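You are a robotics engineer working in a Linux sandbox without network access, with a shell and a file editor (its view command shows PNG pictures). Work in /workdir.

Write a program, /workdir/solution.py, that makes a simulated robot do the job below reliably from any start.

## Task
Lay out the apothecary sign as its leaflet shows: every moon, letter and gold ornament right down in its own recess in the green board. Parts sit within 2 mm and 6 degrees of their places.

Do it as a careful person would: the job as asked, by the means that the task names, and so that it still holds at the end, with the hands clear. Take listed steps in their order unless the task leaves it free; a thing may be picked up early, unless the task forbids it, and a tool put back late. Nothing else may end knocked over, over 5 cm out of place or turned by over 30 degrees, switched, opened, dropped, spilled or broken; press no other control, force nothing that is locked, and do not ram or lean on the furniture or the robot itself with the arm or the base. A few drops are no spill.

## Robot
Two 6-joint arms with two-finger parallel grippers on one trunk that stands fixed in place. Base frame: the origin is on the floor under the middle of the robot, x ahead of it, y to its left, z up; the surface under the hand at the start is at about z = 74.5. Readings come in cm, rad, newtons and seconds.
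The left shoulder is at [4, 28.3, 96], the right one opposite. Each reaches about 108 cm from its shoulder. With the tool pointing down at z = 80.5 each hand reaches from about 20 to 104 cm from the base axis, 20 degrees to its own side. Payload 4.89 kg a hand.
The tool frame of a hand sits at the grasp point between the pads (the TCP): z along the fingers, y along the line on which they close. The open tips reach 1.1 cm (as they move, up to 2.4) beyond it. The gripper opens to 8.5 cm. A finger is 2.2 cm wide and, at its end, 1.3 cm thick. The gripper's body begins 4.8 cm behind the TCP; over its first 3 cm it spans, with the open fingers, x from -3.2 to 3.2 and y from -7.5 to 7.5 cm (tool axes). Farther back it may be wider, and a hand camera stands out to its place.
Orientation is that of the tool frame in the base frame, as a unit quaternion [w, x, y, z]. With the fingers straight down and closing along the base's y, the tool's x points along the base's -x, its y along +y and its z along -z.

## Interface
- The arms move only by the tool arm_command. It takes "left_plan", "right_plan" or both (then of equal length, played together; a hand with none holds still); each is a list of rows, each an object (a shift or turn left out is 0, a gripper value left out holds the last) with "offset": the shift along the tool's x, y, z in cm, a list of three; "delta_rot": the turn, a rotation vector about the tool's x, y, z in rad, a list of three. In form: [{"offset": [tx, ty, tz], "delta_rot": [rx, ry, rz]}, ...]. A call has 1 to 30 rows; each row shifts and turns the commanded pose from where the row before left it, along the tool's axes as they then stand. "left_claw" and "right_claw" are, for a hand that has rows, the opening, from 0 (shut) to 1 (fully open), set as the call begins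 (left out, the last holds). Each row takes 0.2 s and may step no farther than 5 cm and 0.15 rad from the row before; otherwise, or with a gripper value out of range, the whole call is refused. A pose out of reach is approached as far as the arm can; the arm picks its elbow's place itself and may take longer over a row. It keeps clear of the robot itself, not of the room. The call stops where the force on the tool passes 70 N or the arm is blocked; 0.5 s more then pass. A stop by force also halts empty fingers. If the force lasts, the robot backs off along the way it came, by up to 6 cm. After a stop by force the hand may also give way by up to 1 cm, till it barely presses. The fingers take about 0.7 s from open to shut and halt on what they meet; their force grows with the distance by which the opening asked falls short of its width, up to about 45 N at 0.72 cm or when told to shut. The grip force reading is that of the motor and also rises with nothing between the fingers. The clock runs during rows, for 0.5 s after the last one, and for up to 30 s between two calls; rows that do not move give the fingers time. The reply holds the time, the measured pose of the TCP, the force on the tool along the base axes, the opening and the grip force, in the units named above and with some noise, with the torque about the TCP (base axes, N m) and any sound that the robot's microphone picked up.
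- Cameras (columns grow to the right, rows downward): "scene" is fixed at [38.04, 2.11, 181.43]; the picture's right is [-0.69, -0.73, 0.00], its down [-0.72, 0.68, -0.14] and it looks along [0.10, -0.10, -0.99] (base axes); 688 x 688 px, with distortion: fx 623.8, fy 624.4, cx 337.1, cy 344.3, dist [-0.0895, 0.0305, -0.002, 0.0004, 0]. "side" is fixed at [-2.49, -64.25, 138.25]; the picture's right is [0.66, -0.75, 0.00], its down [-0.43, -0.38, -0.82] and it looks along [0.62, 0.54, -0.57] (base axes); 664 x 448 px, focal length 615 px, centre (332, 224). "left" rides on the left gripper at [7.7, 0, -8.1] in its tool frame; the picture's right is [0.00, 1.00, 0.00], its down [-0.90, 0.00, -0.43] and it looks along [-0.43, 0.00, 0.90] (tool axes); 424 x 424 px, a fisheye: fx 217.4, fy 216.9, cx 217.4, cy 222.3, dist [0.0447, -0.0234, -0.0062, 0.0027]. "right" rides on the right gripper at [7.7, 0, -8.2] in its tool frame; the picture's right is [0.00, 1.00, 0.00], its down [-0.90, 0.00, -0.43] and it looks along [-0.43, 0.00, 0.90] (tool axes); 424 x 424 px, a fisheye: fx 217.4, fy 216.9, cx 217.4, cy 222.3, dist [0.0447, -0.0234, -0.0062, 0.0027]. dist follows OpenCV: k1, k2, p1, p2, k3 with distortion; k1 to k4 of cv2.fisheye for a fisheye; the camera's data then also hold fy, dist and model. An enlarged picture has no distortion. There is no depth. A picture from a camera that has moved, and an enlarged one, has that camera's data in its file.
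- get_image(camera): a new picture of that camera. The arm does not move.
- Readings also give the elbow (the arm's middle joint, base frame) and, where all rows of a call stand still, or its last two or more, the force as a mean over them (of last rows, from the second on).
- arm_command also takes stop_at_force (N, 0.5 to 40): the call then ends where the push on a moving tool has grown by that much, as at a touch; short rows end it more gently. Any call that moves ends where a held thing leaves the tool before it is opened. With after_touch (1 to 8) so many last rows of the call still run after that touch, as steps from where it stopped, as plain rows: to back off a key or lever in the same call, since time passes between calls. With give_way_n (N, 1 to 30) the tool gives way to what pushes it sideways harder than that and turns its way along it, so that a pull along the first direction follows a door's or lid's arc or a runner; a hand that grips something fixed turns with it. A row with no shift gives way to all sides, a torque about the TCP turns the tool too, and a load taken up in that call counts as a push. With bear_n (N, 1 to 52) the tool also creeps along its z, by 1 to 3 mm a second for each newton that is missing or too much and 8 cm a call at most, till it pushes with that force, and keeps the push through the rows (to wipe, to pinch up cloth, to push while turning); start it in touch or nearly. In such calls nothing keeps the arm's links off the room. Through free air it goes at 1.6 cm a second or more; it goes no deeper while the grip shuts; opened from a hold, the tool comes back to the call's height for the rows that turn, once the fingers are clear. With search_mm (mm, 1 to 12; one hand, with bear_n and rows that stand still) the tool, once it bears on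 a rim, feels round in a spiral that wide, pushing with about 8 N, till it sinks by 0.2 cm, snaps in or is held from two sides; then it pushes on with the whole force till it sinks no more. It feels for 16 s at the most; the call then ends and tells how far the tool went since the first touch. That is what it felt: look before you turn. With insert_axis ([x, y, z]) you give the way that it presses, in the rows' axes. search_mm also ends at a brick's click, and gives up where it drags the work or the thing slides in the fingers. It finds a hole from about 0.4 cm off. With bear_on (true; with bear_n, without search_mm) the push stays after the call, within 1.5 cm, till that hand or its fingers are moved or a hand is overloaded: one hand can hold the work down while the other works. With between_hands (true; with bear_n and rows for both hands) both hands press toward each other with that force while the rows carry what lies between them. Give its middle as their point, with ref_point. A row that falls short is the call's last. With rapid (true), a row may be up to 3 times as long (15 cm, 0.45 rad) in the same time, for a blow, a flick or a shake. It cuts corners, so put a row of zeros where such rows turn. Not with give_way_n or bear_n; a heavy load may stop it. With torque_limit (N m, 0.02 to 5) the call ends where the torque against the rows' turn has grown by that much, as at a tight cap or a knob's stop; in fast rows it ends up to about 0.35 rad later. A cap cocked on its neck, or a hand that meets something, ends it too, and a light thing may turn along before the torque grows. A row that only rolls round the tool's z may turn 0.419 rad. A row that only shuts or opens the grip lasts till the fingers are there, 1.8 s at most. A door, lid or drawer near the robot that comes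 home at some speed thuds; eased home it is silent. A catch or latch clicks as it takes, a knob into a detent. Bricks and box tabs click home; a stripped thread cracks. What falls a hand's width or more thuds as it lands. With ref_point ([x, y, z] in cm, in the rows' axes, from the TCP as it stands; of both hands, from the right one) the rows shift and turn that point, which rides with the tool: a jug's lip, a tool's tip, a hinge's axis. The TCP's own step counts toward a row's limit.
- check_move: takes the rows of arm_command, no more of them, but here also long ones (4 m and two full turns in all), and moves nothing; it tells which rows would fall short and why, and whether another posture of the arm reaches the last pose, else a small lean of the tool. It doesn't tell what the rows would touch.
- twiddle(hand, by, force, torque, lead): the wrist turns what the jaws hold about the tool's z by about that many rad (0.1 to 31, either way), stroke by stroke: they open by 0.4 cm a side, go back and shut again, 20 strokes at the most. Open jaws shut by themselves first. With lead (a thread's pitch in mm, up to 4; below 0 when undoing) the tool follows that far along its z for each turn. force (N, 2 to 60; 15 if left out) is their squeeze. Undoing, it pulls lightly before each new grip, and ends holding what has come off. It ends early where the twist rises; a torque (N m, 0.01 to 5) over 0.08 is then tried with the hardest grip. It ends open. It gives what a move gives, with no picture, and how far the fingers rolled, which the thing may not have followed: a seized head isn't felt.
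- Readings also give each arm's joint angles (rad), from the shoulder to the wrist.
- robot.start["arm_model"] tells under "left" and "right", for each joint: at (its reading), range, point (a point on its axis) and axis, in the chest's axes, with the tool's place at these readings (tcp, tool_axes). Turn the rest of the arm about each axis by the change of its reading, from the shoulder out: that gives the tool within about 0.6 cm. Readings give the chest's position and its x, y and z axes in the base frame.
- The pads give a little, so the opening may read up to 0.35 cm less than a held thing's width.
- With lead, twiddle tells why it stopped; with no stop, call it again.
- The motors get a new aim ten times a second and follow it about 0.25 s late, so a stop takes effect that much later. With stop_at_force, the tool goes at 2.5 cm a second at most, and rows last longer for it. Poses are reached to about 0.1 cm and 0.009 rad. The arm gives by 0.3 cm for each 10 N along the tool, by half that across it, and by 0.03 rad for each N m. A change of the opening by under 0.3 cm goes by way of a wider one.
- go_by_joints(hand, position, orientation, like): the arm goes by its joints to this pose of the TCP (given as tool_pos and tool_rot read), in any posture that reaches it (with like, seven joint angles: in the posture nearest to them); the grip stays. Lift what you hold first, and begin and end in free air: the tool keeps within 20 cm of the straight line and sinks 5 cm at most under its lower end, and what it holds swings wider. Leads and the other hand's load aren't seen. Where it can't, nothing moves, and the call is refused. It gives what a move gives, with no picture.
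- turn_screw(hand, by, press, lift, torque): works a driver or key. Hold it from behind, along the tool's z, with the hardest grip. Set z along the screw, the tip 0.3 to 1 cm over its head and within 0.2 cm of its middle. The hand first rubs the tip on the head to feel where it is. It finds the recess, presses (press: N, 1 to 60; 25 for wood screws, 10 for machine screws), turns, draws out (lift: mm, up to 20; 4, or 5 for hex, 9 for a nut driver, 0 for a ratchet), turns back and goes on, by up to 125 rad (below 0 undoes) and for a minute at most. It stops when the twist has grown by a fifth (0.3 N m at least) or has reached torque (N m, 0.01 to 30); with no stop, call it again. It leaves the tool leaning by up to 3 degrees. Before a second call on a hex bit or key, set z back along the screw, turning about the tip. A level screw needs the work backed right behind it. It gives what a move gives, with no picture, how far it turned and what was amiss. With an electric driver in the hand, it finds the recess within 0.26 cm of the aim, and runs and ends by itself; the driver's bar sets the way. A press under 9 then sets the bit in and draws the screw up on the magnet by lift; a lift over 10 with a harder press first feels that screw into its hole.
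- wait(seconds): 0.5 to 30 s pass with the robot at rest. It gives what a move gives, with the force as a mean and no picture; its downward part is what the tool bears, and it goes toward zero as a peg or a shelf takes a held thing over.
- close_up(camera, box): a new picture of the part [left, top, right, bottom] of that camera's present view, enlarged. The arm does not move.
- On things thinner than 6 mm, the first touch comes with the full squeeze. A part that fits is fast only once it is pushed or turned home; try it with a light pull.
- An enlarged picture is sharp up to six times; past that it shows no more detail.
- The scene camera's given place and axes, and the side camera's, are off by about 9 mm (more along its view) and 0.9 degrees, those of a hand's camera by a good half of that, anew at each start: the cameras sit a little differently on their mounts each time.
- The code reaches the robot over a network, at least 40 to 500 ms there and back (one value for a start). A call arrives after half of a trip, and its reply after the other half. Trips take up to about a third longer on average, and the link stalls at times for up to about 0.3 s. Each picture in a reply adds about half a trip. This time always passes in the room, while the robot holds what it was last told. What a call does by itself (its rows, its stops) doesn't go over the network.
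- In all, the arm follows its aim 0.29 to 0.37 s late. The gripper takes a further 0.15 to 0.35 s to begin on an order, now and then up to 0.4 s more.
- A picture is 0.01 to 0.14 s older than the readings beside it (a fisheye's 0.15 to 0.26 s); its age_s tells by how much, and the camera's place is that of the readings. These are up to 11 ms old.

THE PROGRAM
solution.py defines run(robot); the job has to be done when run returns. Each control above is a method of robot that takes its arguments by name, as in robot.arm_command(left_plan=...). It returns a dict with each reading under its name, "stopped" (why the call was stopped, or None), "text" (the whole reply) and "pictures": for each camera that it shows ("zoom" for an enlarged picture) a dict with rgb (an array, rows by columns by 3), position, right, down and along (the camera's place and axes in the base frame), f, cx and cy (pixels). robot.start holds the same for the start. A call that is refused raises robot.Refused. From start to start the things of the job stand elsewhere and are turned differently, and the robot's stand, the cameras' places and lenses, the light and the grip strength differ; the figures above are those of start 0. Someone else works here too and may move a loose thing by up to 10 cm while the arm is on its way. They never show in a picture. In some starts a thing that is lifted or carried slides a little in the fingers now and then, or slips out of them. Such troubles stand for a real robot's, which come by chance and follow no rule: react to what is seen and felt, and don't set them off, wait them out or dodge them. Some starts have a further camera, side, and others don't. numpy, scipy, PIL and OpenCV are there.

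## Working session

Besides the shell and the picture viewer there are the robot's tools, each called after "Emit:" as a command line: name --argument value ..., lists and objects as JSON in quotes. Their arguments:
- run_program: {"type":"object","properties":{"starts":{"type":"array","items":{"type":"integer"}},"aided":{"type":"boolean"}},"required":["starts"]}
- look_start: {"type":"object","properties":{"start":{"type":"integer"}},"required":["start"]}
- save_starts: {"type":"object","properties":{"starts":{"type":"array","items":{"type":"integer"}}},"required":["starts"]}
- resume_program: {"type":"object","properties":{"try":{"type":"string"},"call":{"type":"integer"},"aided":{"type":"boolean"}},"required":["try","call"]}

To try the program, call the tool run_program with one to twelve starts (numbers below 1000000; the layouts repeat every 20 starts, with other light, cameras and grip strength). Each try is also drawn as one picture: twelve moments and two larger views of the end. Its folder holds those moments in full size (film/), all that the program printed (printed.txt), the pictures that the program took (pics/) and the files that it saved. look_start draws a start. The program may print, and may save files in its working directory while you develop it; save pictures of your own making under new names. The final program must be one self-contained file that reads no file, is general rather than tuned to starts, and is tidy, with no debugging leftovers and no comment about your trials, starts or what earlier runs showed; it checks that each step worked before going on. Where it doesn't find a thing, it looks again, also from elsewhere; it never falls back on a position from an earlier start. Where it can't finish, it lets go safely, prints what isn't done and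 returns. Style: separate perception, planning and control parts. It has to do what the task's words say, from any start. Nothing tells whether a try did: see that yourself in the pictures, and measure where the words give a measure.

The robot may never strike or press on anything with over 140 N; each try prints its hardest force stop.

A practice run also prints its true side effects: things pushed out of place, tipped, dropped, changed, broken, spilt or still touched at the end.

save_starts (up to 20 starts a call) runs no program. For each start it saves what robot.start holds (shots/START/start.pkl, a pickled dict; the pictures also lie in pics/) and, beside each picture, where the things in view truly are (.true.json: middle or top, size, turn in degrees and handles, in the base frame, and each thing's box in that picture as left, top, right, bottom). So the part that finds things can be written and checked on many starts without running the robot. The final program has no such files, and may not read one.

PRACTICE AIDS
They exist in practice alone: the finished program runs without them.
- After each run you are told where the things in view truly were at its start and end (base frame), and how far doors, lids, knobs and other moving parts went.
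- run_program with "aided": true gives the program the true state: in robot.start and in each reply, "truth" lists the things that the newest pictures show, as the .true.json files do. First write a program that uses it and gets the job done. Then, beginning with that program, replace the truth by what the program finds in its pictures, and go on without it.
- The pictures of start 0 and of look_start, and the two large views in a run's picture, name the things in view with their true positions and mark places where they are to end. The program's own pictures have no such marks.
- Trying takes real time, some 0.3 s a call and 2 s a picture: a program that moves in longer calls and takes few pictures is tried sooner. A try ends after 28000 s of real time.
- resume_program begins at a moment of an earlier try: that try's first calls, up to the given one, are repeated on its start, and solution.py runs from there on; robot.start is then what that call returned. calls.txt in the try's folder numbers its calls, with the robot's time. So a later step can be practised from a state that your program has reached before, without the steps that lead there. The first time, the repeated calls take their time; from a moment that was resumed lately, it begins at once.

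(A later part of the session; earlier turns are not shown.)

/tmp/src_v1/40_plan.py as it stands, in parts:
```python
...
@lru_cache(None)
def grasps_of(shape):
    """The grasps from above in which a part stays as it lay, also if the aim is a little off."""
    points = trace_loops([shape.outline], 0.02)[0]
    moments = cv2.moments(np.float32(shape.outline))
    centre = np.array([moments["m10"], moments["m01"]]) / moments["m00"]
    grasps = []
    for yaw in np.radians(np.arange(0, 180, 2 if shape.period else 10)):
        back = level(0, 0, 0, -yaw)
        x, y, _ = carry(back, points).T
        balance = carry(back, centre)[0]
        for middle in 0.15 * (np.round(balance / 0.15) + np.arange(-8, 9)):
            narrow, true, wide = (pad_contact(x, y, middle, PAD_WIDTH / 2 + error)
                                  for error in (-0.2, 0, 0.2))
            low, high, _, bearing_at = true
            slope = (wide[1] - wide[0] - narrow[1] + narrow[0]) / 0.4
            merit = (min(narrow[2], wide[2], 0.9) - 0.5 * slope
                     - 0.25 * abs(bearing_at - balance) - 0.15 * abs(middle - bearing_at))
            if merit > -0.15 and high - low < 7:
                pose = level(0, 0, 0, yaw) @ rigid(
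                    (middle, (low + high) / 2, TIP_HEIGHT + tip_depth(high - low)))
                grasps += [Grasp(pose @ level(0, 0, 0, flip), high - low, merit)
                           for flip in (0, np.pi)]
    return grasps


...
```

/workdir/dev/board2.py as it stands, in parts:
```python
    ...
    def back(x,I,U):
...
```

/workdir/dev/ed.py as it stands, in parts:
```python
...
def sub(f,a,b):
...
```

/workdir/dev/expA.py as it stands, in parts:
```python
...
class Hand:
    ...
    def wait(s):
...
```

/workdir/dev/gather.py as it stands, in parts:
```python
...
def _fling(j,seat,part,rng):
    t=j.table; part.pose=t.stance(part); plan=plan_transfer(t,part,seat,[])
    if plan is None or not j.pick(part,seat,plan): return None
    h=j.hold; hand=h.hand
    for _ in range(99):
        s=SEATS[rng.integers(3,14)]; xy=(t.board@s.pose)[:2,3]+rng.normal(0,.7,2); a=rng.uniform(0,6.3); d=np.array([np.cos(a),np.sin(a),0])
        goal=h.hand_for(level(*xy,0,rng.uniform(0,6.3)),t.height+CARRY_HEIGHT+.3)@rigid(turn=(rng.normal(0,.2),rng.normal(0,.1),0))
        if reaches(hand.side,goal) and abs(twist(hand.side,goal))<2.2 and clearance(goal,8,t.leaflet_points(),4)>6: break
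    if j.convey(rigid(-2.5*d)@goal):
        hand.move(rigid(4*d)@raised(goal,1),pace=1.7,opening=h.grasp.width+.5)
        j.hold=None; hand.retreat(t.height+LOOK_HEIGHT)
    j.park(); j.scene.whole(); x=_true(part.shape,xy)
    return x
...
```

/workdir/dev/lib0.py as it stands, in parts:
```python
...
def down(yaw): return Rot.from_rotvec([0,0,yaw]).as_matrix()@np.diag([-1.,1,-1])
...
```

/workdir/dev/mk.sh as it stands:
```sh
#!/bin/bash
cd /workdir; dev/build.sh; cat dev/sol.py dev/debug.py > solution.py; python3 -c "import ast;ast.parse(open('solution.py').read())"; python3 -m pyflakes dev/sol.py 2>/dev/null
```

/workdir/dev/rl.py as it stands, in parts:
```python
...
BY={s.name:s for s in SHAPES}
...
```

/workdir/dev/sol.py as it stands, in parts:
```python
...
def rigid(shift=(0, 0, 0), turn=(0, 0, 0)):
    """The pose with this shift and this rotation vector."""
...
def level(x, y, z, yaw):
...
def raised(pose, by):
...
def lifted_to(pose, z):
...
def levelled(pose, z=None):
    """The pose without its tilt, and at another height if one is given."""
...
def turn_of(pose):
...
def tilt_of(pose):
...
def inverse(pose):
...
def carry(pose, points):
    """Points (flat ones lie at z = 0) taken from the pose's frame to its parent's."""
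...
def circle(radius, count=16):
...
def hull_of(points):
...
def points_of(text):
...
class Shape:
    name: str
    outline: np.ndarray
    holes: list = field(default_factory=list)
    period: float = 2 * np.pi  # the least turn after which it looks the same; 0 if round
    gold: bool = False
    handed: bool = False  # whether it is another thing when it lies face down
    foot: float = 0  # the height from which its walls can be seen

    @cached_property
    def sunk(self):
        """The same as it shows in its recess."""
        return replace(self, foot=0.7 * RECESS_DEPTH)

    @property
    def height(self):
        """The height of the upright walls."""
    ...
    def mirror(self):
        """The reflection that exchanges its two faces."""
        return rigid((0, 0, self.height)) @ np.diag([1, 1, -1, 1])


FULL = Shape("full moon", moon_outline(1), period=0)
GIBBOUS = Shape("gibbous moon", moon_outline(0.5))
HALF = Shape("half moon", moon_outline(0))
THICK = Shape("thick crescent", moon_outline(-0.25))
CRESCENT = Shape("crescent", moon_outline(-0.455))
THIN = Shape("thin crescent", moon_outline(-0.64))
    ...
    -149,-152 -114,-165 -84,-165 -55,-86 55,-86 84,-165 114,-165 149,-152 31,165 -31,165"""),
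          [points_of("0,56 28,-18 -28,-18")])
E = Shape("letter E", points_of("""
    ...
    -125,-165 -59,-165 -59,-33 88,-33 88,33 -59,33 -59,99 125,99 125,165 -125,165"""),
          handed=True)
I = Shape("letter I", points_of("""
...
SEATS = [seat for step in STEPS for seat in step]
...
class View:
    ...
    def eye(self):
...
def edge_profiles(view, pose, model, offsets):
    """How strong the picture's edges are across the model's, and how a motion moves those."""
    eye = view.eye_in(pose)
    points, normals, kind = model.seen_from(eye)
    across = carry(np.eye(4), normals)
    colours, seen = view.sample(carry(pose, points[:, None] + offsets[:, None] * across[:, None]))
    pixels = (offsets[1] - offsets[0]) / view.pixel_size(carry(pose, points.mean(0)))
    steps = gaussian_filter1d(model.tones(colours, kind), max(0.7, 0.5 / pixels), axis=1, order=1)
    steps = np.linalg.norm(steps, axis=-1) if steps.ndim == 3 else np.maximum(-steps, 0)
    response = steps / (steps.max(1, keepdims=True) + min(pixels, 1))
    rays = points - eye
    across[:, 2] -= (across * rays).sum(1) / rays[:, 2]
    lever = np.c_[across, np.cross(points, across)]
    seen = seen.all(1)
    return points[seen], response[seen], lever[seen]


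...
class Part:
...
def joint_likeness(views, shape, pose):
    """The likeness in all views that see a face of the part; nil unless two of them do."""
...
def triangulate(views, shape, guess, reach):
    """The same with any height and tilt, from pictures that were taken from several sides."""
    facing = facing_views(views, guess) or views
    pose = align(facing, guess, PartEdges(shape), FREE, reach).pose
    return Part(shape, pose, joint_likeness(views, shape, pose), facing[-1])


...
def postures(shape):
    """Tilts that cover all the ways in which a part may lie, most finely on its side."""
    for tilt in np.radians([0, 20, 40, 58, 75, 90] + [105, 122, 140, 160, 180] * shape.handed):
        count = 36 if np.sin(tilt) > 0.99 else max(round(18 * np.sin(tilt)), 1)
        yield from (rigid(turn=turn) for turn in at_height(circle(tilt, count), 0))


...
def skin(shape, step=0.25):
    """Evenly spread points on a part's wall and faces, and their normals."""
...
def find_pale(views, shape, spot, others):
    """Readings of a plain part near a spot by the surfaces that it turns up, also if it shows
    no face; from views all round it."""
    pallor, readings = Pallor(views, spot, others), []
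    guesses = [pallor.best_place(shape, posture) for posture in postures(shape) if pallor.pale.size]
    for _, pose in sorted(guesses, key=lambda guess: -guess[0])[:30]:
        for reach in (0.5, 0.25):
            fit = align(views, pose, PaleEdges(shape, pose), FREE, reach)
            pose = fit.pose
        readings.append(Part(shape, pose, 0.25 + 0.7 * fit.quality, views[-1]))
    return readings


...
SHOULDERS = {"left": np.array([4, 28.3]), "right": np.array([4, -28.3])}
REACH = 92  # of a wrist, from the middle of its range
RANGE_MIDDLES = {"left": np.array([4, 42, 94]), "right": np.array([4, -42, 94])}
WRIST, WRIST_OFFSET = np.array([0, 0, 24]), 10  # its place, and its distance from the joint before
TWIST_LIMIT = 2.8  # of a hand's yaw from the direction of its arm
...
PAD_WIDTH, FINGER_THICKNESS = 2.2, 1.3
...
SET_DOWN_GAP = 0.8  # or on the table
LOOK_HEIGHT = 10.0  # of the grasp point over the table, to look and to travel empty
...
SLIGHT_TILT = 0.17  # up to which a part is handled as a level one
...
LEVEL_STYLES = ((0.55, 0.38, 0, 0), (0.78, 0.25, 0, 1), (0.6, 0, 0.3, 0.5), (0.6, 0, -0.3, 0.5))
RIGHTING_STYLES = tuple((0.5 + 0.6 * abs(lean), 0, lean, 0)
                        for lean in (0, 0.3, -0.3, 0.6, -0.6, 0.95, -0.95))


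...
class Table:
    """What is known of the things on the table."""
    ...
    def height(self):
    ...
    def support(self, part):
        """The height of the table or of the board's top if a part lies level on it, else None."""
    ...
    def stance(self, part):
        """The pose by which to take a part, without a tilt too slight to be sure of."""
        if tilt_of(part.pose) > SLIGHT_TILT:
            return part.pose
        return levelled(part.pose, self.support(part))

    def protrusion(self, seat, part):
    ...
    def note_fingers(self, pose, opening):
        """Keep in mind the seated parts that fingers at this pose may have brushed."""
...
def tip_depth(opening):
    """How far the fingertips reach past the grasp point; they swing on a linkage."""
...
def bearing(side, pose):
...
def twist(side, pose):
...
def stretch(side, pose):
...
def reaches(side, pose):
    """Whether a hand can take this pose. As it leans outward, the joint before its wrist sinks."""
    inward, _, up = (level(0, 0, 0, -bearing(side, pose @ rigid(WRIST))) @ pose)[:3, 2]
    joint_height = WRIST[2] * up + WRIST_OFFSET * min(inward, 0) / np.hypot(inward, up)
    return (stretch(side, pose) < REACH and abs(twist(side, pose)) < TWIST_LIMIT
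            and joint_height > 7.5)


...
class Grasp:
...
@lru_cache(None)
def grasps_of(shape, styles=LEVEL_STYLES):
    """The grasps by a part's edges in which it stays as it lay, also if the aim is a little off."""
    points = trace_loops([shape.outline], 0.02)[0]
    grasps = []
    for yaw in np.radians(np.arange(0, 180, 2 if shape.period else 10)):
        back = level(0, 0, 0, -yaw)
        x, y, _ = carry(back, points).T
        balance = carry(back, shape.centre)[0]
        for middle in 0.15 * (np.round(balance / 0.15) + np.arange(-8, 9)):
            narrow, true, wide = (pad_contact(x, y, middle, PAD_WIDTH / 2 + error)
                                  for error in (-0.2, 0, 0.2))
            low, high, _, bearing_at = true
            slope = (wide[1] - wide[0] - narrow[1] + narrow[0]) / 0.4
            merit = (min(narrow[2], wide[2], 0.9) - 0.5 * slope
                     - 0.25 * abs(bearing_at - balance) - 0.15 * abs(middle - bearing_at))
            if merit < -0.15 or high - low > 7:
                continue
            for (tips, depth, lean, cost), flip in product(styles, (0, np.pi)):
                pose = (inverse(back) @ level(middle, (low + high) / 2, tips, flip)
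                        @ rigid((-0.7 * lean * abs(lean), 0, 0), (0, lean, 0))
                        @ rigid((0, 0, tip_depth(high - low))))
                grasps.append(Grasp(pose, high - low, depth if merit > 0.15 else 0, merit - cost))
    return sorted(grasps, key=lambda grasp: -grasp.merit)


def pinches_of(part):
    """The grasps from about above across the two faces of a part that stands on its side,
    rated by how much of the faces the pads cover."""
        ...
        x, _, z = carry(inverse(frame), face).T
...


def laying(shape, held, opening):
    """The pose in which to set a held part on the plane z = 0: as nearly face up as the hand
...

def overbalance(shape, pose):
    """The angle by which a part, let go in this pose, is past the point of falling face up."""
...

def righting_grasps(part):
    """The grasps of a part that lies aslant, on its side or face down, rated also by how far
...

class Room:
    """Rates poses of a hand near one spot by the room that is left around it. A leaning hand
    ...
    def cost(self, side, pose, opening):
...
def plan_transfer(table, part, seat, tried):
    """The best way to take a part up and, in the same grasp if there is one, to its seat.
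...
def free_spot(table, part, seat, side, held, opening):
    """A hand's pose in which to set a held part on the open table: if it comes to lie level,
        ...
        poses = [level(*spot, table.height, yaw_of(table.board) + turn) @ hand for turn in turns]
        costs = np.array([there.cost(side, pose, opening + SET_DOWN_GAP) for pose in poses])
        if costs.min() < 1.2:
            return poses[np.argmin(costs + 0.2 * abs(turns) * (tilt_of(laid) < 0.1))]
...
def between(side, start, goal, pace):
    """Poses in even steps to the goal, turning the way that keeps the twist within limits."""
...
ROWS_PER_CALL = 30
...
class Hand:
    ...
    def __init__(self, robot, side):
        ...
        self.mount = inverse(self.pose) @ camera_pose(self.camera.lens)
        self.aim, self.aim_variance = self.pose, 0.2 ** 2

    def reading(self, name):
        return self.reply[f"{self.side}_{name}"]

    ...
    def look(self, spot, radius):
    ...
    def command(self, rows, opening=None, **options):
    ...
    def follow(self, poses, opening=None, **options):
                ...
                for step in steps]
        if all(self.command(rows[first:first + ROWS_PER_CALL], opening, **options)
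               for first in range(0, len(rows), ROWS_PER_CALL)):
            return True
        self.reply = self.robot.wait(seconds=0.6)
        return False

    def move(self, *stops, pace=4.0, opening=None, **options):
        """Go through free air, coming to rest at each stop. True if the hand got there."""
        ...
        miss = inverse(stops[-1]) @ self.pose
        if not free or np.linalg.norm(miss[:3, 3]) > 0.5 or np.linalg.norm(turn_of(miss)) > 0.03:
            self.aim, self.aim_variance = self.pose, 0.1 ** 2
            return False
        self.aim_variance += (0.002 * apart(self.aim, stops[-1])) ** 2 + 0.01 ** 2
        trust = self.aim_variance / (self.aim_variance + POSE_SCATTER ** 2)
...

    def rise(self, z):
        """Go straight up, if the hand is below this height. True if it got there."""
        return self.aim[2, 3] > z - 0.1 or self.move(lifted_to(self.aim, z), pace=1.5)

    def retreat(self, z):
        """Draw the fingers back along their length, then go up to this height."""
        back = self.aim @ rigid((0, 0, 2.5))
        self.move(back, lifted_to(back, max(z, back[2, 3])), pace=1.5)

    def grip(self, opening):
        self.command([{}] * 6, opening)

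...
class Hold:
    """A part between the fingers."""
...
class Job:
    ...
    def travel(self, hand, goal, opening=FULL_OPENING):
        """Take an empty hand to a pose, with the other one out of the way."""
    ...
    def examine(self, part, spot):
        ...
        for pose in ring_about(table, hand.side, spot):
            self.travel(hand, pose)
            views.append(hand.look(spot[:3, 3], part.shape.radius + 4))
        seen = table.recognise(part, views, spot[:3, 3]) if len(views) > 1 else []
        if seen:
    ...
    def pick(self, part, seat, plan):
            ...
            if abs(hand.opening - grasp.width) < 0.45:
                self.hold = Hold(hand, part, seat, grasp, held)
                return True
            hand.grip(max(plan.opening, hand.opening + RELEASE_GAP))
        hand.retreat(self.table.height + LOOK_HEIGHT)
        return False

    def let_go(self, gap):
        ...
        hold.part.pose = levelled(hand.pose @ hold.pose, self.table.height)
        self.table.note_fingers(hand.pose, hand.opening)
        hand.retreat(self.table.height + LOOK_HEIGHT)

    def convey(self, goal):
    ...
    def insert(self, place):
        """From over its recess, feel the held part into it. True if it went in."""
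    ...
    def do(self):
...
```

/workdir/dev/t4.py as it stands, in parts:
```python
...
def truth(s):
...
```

```bash
cd /workdir && cp -r src backup/src_v6a && cat dev/ed.py && python3 - <<'E'
import sys; sys.path.insert(0,'dev')
from ed import *
# ---- kit: mirror line instead of the handed flag
sub(K,'''    handed: bool = False  # whether it is another thing when it lies face down
''','''    axis: tuple = (1, 0, 0)  # about which it can be turned over and look the same, if any
''')
sub(K,'''        return rigid((0, 0, self.height)) @ np.diag([1, 1, -1, 1])
''','''        return rigid((0, 0, self.height)) @ np.diag([1, 1, -1, 1])

    def face_up(self, pose):
        """A pose of it, told with the higher face as the top if either will do."""
        if pose[2, 2] > 0 or self.axis is None:
            return pose
        return pose @ rigid((0, 0, self.height), np.pi * np.array(self.axis))
''')
s=open(K).read()
s=s.replace('handed=True','axis=None').replace('''[points_of("0,56 28,-18 -28,-18")])''','''[points_of("0,56 28,-18 -28,-18")], axis=(0, 1, 0))''')
open(K,'w').write(s)
sub(F,'''    for tilt in np.radians([0, 20, 40, 58, 75, 90] + [105, 122, 140, 160, 180] * shape.handed):
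''','''    for tilt in np.radians([0, 20, 40, 58, 75, 90] + [105, 122, 140, 160, 180] * (not shape.axis)):
''')
# ---- crash guard
sub(S,'''    across = carry(np.eye(4), normals)
''','''    if not len(points):
        return points, np.zeros((0, len(offsets))), np.zeros((0, 6))
    across = carry(np.eye(4), normals)
''')
# ---- planning
sub(P,'''RIGHTING_STYLES = tuple((0.5 + 0.6 * abs(lean), 0, lean, 0)
                        for lean in (0, 0.3, -0.3, 0.6, -0.6, 0.95, -0.95))
''','')
sub(P,'def grasps_of(shape, styles=LEVEL_STYLES):','def grasps_of(shape):')
sub(P,'product(styles, (0, np.pi))','product(LEVEL_STYLES, (0, np.pi))')
between(P,'def pinches_of(part):','def laying(','''def closing_lines(shape):
    """On which lines to close on a part: across its faces, or as when it lies level."""
    lines = [np.array([0, 0, 1])]
    for grasp in grasps_of(shape):
        if np.abs(np.array(lines) @ grasp.pose[:3, 1]).max() < np.cos(0.15):
            lines.append(grasp.pose[:3, 1])
    return lines


def purchase(points):
    """How two pads bear on a part's surface, given in the frame of the fingertips: the lower and
    upper y, and how firmly they hold it also if the aim is a little off. None if they do not."""
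    x, y, z = points.T
    narrow, wide = ((abs(x) < PAD_WIDTH / 2 + error) & (z > -error) for error in (-0.12, 0.2))
    if narrow.sum() < 10:
        return None
    low, high = y[narrow].min(), y[narrow].max()
    lower, upper = (points[narrow & touching][:, ::2] @ circle(1, 8).T
                    for touching in (y < low + 0.03, y > high - 0.03))
    levers = (upper.max(0) - lower.min(0)).reshape(2, -1).min(0)
    merit = (min(levers.min(), 0.2) + min(levers.max(), 1.0) - 0.5
             - 1.5 * (np.ptp(y[wide]) - (high - low)))
    return (low, high, merit) if merit > -0.15 and high - low < 7 else None


def grasps_from_above(part):
    """The grasps of a part in any posture by a hand that is about upright."""
    points, up = skin(part.shape, 0.1)[0], part.pose[2, :3]
    for line, pitch in product(closing_lines(part.shape), (0, 0.35, -0.35, 0.7, -0.7)):
        if abs(line @ up) > 0.65:
            continue
        frame = rigid(part.shape.centre)
        across = np.cross(line, up) / np.sqrt(1 - (line @ up) ** 2)
        frame[:3, :3] = np.c_[across, line, np.cross(across, line)]
        frame = frame @ rigid(turn=(0, pitch, 0))
        local, rise = carry(inverse(frame), points), up @ frame[:3, :3]
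        corner = up @ frame[:3, 3] - (points @ up).min() - abs(rise[0]) * PAD_WIDTH / 2
        for aside, over in product(np.arange(-1.6, 1.7, 0.4), (0.12, 0.3, 0.55, 0.85, 1.2, 1.7, 2.3)):
            tips = np.array([aside, 0, (over - corner - rise[0] * aside) / rise[2]])
            bearing_on = purchase(local - tips) if local[:, 2].max() - tips[2] < 3 else None
            if bearing_on:
                low, high, merit = bearing_on
                pose = frame @ rigid(tips + [0, (low + high) / 2, tip_depth(high - low)])
                yield from (Grasp(pose @ level(0, 0, 0, flip), high - low, 0, merit)
                            for flip in (0, np.pi))


''')
between(P,'def righting_grasps(part):','class Room:','''def drawn_out(pose):
    """A leaning hand's pose, drawn level out from under what it has set down: a finger that
    went up along its length would stand that up again."""
    return rigid(3 * pose[:3, 2] * [1, 1, 0.05]) @ pose


def righting_grasps(part):
    """The grasps of a part that lies aslant, on its side or face down, rated also by how far
    toward face up they let it be set down. From face down that takes two goes."""
    shape, grasps = part.shape, []
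    for grasp in grasps_from_above(part):
        lean = tilt_of(part.pose @ grasp.pose)
        margin = overbalance(shape, laying(shape, shape.face_up(inverse(grasp.pose)), grasp.width))
        if lean < 0.75 and margin > -0.75:
            grasps.append(replace(grasp, merit=grasp.merit - lean ** 2 + 3 * min(margin - 0.4, 0)))
    return sorted(grasps, key=lambda grasp: -grasp.merit)


''')
sub(P,'''        costs = np.array([there.cost(side, pose, opening + SET_DOWN_GAP) for pose in poses])
''','''        costs = np.array([max(there.cost(side, stop, opening + SET_DOWN_GAP)
                              for stop in (pose, drawn_out(pose))) for pose in poses])
''')
sub(P,'''REACH = 92  # of a wrist, from the middle of its range
''','''REACH = 92  # of a wrist, from the middle of its range
LEAST_REACH = 26, 22  # of the same with the hand upright, and per unit of its lean inward
''')
sub(P,'''    return (stretch(side, pose) < REACH and abs(twist(side, pose)) < TWIST_LIMIT
            and joint_height > 7.5)
''','''    return (LEAST_REACH[0] - LEAST_REACH[1] * min(inward, 0) < stretch(side, pose) < REACH
            and abs(twist(side, pose)) < TWIST_LIMIT and joint_height > 7.5)
''')
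sub(P,'''        if tilt_of(part.pose) > SLIGHT_TILT:
            return part.pose
        return levelled(part.pose, self.support(part))
''','''        if tilt_of(part.pose) > SLIGHT_TILT:
            return part.pose
        return levelled(part.pose, self.support(part))
''')
sub(F,'''        readings.append(Part(shape, pose, 0.25 + 0.7 * fit.quality, views[-1]))
''','''        readings.append(Part(shape, shape.face_up(pose), 0.25 + 0.7 * fit.quality, views[-1]))
''')
sub(F,'''    return Part(shape, pose, joint_likeness(views, shape, pose), facing[-1])
''','''    return Part(shape, shape.face_up(pose), joint_likeness(views, shape, pose), facing[-1])
''')
E
grep -n 'handed' -r src dev/*.py | grep -v 'dev/sol.py' | cut -c1-150; grep -n "inward" src/40_plan.py
```

```text
K,S,F,P,C,J=['src/'+n+'.py' for n in ('10_kit','20_see','30_find','40_plan','50_control','60_job')]
D='dev/debug.py'
def sub(f,a,b):
    s=open(f).read(); assert s.count(a)==1,(f,a,s.count(a)); open(f,'w').write(s.replace(a,b))
def between(f,a,b,new):
    s=open(f).read(); assert s.count(a)==1,(f,a,s.count(a)); i=s.index(a); j=s.index(b,i); open(f,'w').write(s[:i]+new+s[j:])
dev/flip.py:2:# ---- flips handed letters with the program's own means (as their mirror images), then back
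dev/flip.py:25:        _swap(j,seat,Shape(true.name,true.outline[::-1]*[-1,1],[h[::-1]*[-1,1] for h in true.holes],handed=True))
dev/gather.py:33:            if x['tilt']%180<3 and not part.shape.handed and False: continue
9:LEAST_REACH = 26, 22  # of the same with the hand upright, and per unit of its lean inward
196:    inward, _, up = (level(0, 0, 0, -bearing(side, pose @ rigid(WRIST))) @ pose)[:3, 2]
197:    joint_height = WRIST[2] * up + WRIST_OFFSET * min(inward, 0) / np.hypot(inward, up)
198:    return (LEAST_REACH[0] - LEAST_REACH[1] * min(inward, 0) < stretch(side, pose) < REACH
```

```bash
cd /workdir && python3 - <<'E'
import sys; sys.path.insert(0,'dev')
from ed import *
sub(P,'''REACH = 92  # of a wrist, from the middle of its range
LEAST_REACH = 26, 22  # of the same with the hand upright, and per unit of its lean inward
''','''LEAST_REACH, REACH = 35, 92  # of a wrist, from the middle of its range
''')
sub(P,'''    return (LEAST_REACH[0] - LEAST_REACH[1] * min(inward, 0) < stretch(side, pose) < REACH
            and abs(twist(side, pose)) < TWIST_LIMIT and joint_height > 7.5)
''','''    return (LEAST_REACH < stretch(side, pose) < REACH and abs(twist(side, pose)) < TWIST_LIMIT
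            and joint_height > 7.5)


def eased(side, pose, z):
    """A pose nearby that is easier for the arm: upright, and nearer the middle of its range."""
    pose = levelled(pose, z)
    outward = np.clip((LEAST_REACH + REACH) / 2 - stretch(side, pose), -3, 3)
    return rigid(carry(level(0, 0, 0, bearing(side, pose)), [outward, 0])) @ pose
''')
sub(C,'''        self.aim, self.aim_variance = self.pose, 0.2 ** 2

    def reading''','''        self.aim, self.aim_variance = self.pose, 0.2 ** 2
        self.stopped = False  # whether something cut its last motion short

    def reading''')
sub(C,'''        if all(self.command(rows[first:first + ROWS_PER_CALL], opening, **options)
               for first in range(0, len(rows), ROWS_PER_CALL)):
            return True
        self.reply = self.robot.wait(seconds=0.6)
        return False
''','''        self.stopped = not all(self.command(rows[first:first + ROWS_PER_CALL], opening, **options)
                               for first in range(0, len(rows), ROWS_PER_CALL))
        if self.stopped:
            self.reply = self.robot.wait(seconds=0.6)
        return not self.stopped
''')
sub(C,'''        if not free or np.linalg.norm(miss[:3, 3]) > 0.5 or np.linalg.norm(turn_of(miss)) > 0.03:
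            self.aim, self.aim_variance = self.pose, 0.1 ** 2
            return False
''','''        error = max(np.linalg.norm(miss[:3, 3]), 17 * np.linalg.norm(turn_of(miss)))
        if not free or error > 0.5:
            self.aim, self.aim_variance = self.pose, 0.1 ** 2
            return free and error < 1
''')
between(C,'    def rise(self, z):','    def grip(','''    def rise(self, z):
        """Go up to this height, if the hand is below it; straight up where the arm can. True if
        it got there."""
        return (self.aim[2, 3] > z - 0.1 or self.move(lifted_to(self.aim, z), pace=1.5)
                or not self.stopped and self.move(eased(self.side, self.aim, z), pace=1.5))

    def retreat(self, back, z):
        """Draw the fingers back to a pose nearby, then go up to this height."""
        self.move(back, lifted_to(back, max(z, back[2, 3])), pace=1.5)

''')
sub(J,'''        hand.retreat(self.table.height + LOOK_HEIGHT)
        return False
''','''        hand.retreat(hand.aim @ rigid((0, 0, 2.5)), self.table.height + LOOK_HEIGHT)
        return False
''')
sub(J,'''        self.table.note_fingers(hand.pose, hand.opening)
        hand.retreat(self.table.height + LOOK_HEIGHT)
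''','''        self.table.note_fingers(hand.pose, hand.opening)
        hand.retreat(drawn_out(hand.aim), self.table.height + LOOK_HEIGHT)
''')
sub(J,'''                self.hold = Hold(hand, part, seat, grasp, held)
''','''                self.hold = Hold(hand, part, seat, grasp, part.shape.face_up(held))
''')
sub(J,'''            self.travel(hand, pose)
            views.append(hand.look(spot[:3, 3], part.shape.radius + 4))
''','''            if self.travel(hand, pose):
                views.append(hand.look(spot[:3, 3], part.shape.radius + 4))
''')
E
sed -i 's/hand.retreat(t.height+LOOK_HEIGHT)/hand.retreat(hand.aim,t.height+LOOK_HEIGHT)/; s/if x\[.tilt.\]%180<3 and not part.shape.handed and False: continue/pass/' dev/gather.py
dev/mk.sh; awk 'length>100{print FILENAME": "FNR}' src/*.py; cat dev/t5.py | head -20
cat > dev/t34.py <<'E'
from rl import *
s=5
tr=truth(s); tb=[t for t in tr if 'board' in t['name']][0]
B=level(tb['centre'][0],tb['centre'][1],75.6,np.radians(tb['yaw']))
t=Table(B,level(85.3,-3.7,74.5,np.radians(-93.6)))
t.extent=hull_of(np.array([[48,35],[81,25],[74,-32],[60,-43],[48,-34]]))
def rest(T,shape,z): return raised(T,z-carry(T,shape.body)[:,2].min())
cases=eval(sys.argv[1])
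for name in sys.argv[2:]:
  for spin,tilt,z in cases:
    xy=(62,27) if z==74.5 else (62,3)
    sh=BY[name]; seat=[x for x in SEATS if x.shape is sh][0]
    p=Part(sh,rest(level(*xy,0,0.4)@rigid(turn=(np.radians(tilt),0,0))@level(0,0,0,np.radians(spin)),sh,z)); t.loose=[p]
    t0=time.time(); pl=plan_transfer(t,p,seat,[]); t1=time.time()
    if pl is None: print(name,spin,tilt,z,None); continue
    held=sh.face_up(inverse(pl.grasp.pose)); laid=laying(sh,held,pl.grasp.width); g=free_spot(t,p,seat,pl.side,held,pl.grasp.width)
    loc=carry(inverse(pl.grasp.pose),skin(sh,.1)[0])+[0,0,tip_depth(pl.grasp.width)]
    print('%-14s%4d%4d %.1f'%(name,spin,tilt,z),pl.side[0],'w%.2f p%.2f m%.2f s%.2f'%(pl.grasp.width,purchase(loc)[2],pl.grasp.merit,pl.score),'pick t%.0f'%np.degrees(tilt_of(p.pose@pl.grasp.pose)),'c',carry(inverse(pl.grasp.pose),sh.centre)+[0,0,tip_depth(pl.grasp.width)],'put',g is not None and 't%.0f'%np.degrees(tilt_of(g)),'rest %.0f over %.0f'%(np.degrees(tilt_of(laid)),np.degrees(overbalance(sh,laid))),'low %.2f'%carry(laid,sh.body)[:,2].min(),'%.1fs %.1fs'%(t1-t0,time.time()-t1),flush=True)
E
cd /workdir; timeout 500 python3 dev/t34.py '[(90,90,74.5),(-90,90,74.5),(90,90,75.6),(-90,90,75.6),(-75,90,75.1),(70,65,75.1),(90,43,75.1),(-90,43,75.1),(0,20,75.1)]' 'thin crescent' crescent 'half moon'
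```

```text
src/40_plan.py: 290
from t4 import *
GS=[CREST,LEFT_SCROLL,RIGHT_SCROLL]
def draw(view,pose,model,scale=1,col=(255,0,0),im=None):
    if im is None: im=cv2.resize(np.asarray(view.lens['rgb']),None,fx=scale,fy=scale,interpolation=cv2.INTER_CUBIC)
    pts=model.seen_from(carry(inverse(pose),view.eye))[0]; uv=view.project(carry(pose,pts))
    for u in np.round((uv+.5)*scale-.5).astype(int):
        if 0<=u[0]<im.shape[1] and 0<=u[1]<im.shape[0]: im[u[1],u[0]]=col
    return im
def crop(view,im,pose,scale,half):
    u=((view.project(pose[:3,3]+[0,0,.6])+.5)*scale); return cv2.getRectSubPix(im,(2*half,2*half),(float(u[0]),float(u[1])))
if __name__=='__main__':
  ims=[];lab=[]
  for s in map(int,sys.argv[1:]):
    fs=sorted(glob.glob(f'runs/006_start{s}/pics/*.png')); zs=[View(load(f)) for f in fs if 'zoom' in f]; C=[]
    for v,(x,y) in zip(zs,[(x,y) for x in(45,79) for y in(-45,-15,15,45)]):
        for c in find_parts(v,level(x,y,74.5,0),17,GS): c.v=v; C.append(c)
    for p in sort_out(C,GS,0.0):
        ims.append(crop(p.v,draw(p.v,p.pose,PartEdges(p.shape),2.5,(255,0,255)),p.pose,2.5,150)); lab.append(f'{s} {p.shape.name} {p.likeness:.2f}')
        print(lab[-1],[(c.shape.name[:6],round(c.likeness,2)) for c in C if c.overlaps(p)])
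  mont(ims,'pics/m1.png',cols=6,labels=lab)
thin crescent   90  90 74.5 l w3.61 p0.70 m0.57 s-4.08 pick t20 c [-0.  -0.  -0.1] put t51 rest 19 over 23 low 0.04 0.4s 0.0s
thin crescent  -90  90 74.5 l w3.53 p0.38 m0.28 s-4.41 pick t0 c [ 0.4 -0.   0.5] put t67 rest 23 over 21 low 0.08 0.3s 0.0s
thin crescent   90  90 75.6 l w3.61 p0.70 m0.57 s-4.15 pick t20 c [-0.  -0.  -0.1] put t51 rest 19 over 23 low 0.04 0.3s 0.0s
thin crescent  -90  90 75.6 r w3.53 p0.38 m0.28 s-4.50 pick t0 c [ 0.4 -0.   0.5] put t67 rest 23 over 21 low 0.08 0.3s 0.0s
thin crescent  -75  90 75.1 l w1.30 p0.70 m0.58 s-4.26 pick t20 c [-0.8 -0.  -0.5] put t48 rest 42 over 24 low 0.05 0.4s 0.0s
thin crescent   70  65 75.1 l w1.30 p-0.11 m-1.45 s-6.15 pick t25 c [ 1.6   0.   -0.88] put t45 rest 45 over 1 low 0.05 0.6s 0.0s
thin crescent   90  43 75.1 l w3.61 p0.63 m0.63 s-4.09 pick t0 c [-0.   -0.    0.32] put t29 rest 14 over 28 low 0.07 0.3s 0.0s
thin crescent  -90  43 75.1 l w3.61 p0.15 m0.15 s-4.56 pick t0 c [0.   0.   0.35] put t29 rest 14 over 30 low 0.09 0.2s 0.0s
thin crescent    0  20 75.1 r w0.93 p0.46 m0.33 s-4.43 pick t20 c [ 0.   -0.12 -0.37] put t0 rest 0 over 70 low -0.30 0.3s 0.0s
crescent        90  90 74.5 l w4.08 p0.70 m0.58 s-4.00 pick t20 c [-0.    0.   -0.13] put t57 rest 13 over 39 low 0.09 0.5s 0.0s
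crescent       -90  90 74.5 l w1.30 p0.70 m0.58 s-3.96 pick t20 c [ 1.2   0.   -0.56] put t48 rest 42 over 23 low 0.05 0.4s 0.0s
crescent        90  90 75.6 l w4.08 p0.70 m0.58 s-4.07 pick t20 c [-0.    0.   -0.13] put t57 rest 13 over 39 low 0.09 0.4s 0.0s
crescent       -90  90 75.6 r w1.30 p0.70 m0.58 s-4.07 pick t20 c [ 1.2   0.   -0.56] put t48 rest 42 over 23 low 0.05 0.5s 0.0s
crescent       -75  90 75.1 l w1.30 p0.70 m0.58 s-4.19 pick t20 c [1.2  0.   0.11] put t45 rest 45 over 25 low -0.01 0.6s 0.0s
crescent        70  65 75.1 l w1.30 p0.32 m-0.23 s-4.89 pick t32 c [-0.    0.   -1.12] put t48 rest 42 over 18 low -0.14 0.6s 0.0s
crescent        90  43 75.1 l w4.08 p0.60 m0.60 s-4.11 pick t0 c [0.8  0.   0.47] put t18 rest 25 over 26 low 0.08 0.5s 0.0s
crescent       -90  43 75.1 l w4.08 p0.08 m0.08 s-4.64 pick t0 c [ 0.   -0.    0.47] put t27 rest 16 over 36 low 0.09 0.2s 0.0s
crescent         0  20 75.1 l w1.25 p0.38 m0.26 s-4.39 pick t20 c [-0.8   0.18 -0.01] put t40 rest 0 over 72 low -0.30 0.4s 0.0s
half moon       90  90 74.5 l w4.40 p0.70 m0.58 s-4.00 pick t20 c [-0.   -0.   -0.33] put t60 rest 10 over 53 low -0.01 1.1s 0.0s
half moon      -90  90 74.5 l w1.30 p0.70 m0.58 s-3.96 pick t20 c [ 1.2   0.   -0.75] put t48 rest 42 over 26 low -0.18 0.6s 0.0s
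half moon       90  90 75.6 l w4.40 p0.70 m0.58 s-4.07 pick t20 c [-0.   -0.   -0.33] put t60 rest 10 over 53 low -0.01 1.0s 0.0s
half moon      -90  90 75.6 r w1.30 p0.70 m0.58 s-4.06 pick t20 c [ 1.2   0.   -0.75] put t48 rest 42 over 26 low -0.18 0.7s 0.0s
half moon      -75  90 75.1 l w1.30 p0.70 m0.70 s-4.02 pick t0 c [ 0.4   0.   -0.88] put t48 rest 42 over 24 low -0.17 0.9s 0.0s
half moon       70  65 75.1 l w1.30 p0.70 m0.45 s-4.17 pick t25 c [ 1.6   0.   -0.93] put t48 rest 42 over 22 low -0.13 0.7s 0.0s
half moon       90  43 75.1 l w4.40 p0.66 m0.66 s-4.05 pick t0 c [ 0.8  -0.    0.79] put t16 rest 27 over 35 low 0.10 0.6s 0.0s
half moon      -90  43 75.1 l w4.40 p0.29 m0.29 s-4.44 pick t0 c [-0.4   0.    0.56] put t35 rest 8 over 47 low 0.10 0.3s 0.0s
half moon        0  20 75.1 l w2.20 p0.70 m0.70 s-4.01 pick t0 c [0.8  0.16 0.51] put t13 rest 7 over 66 low 0.06 1.2s 0.0s
```

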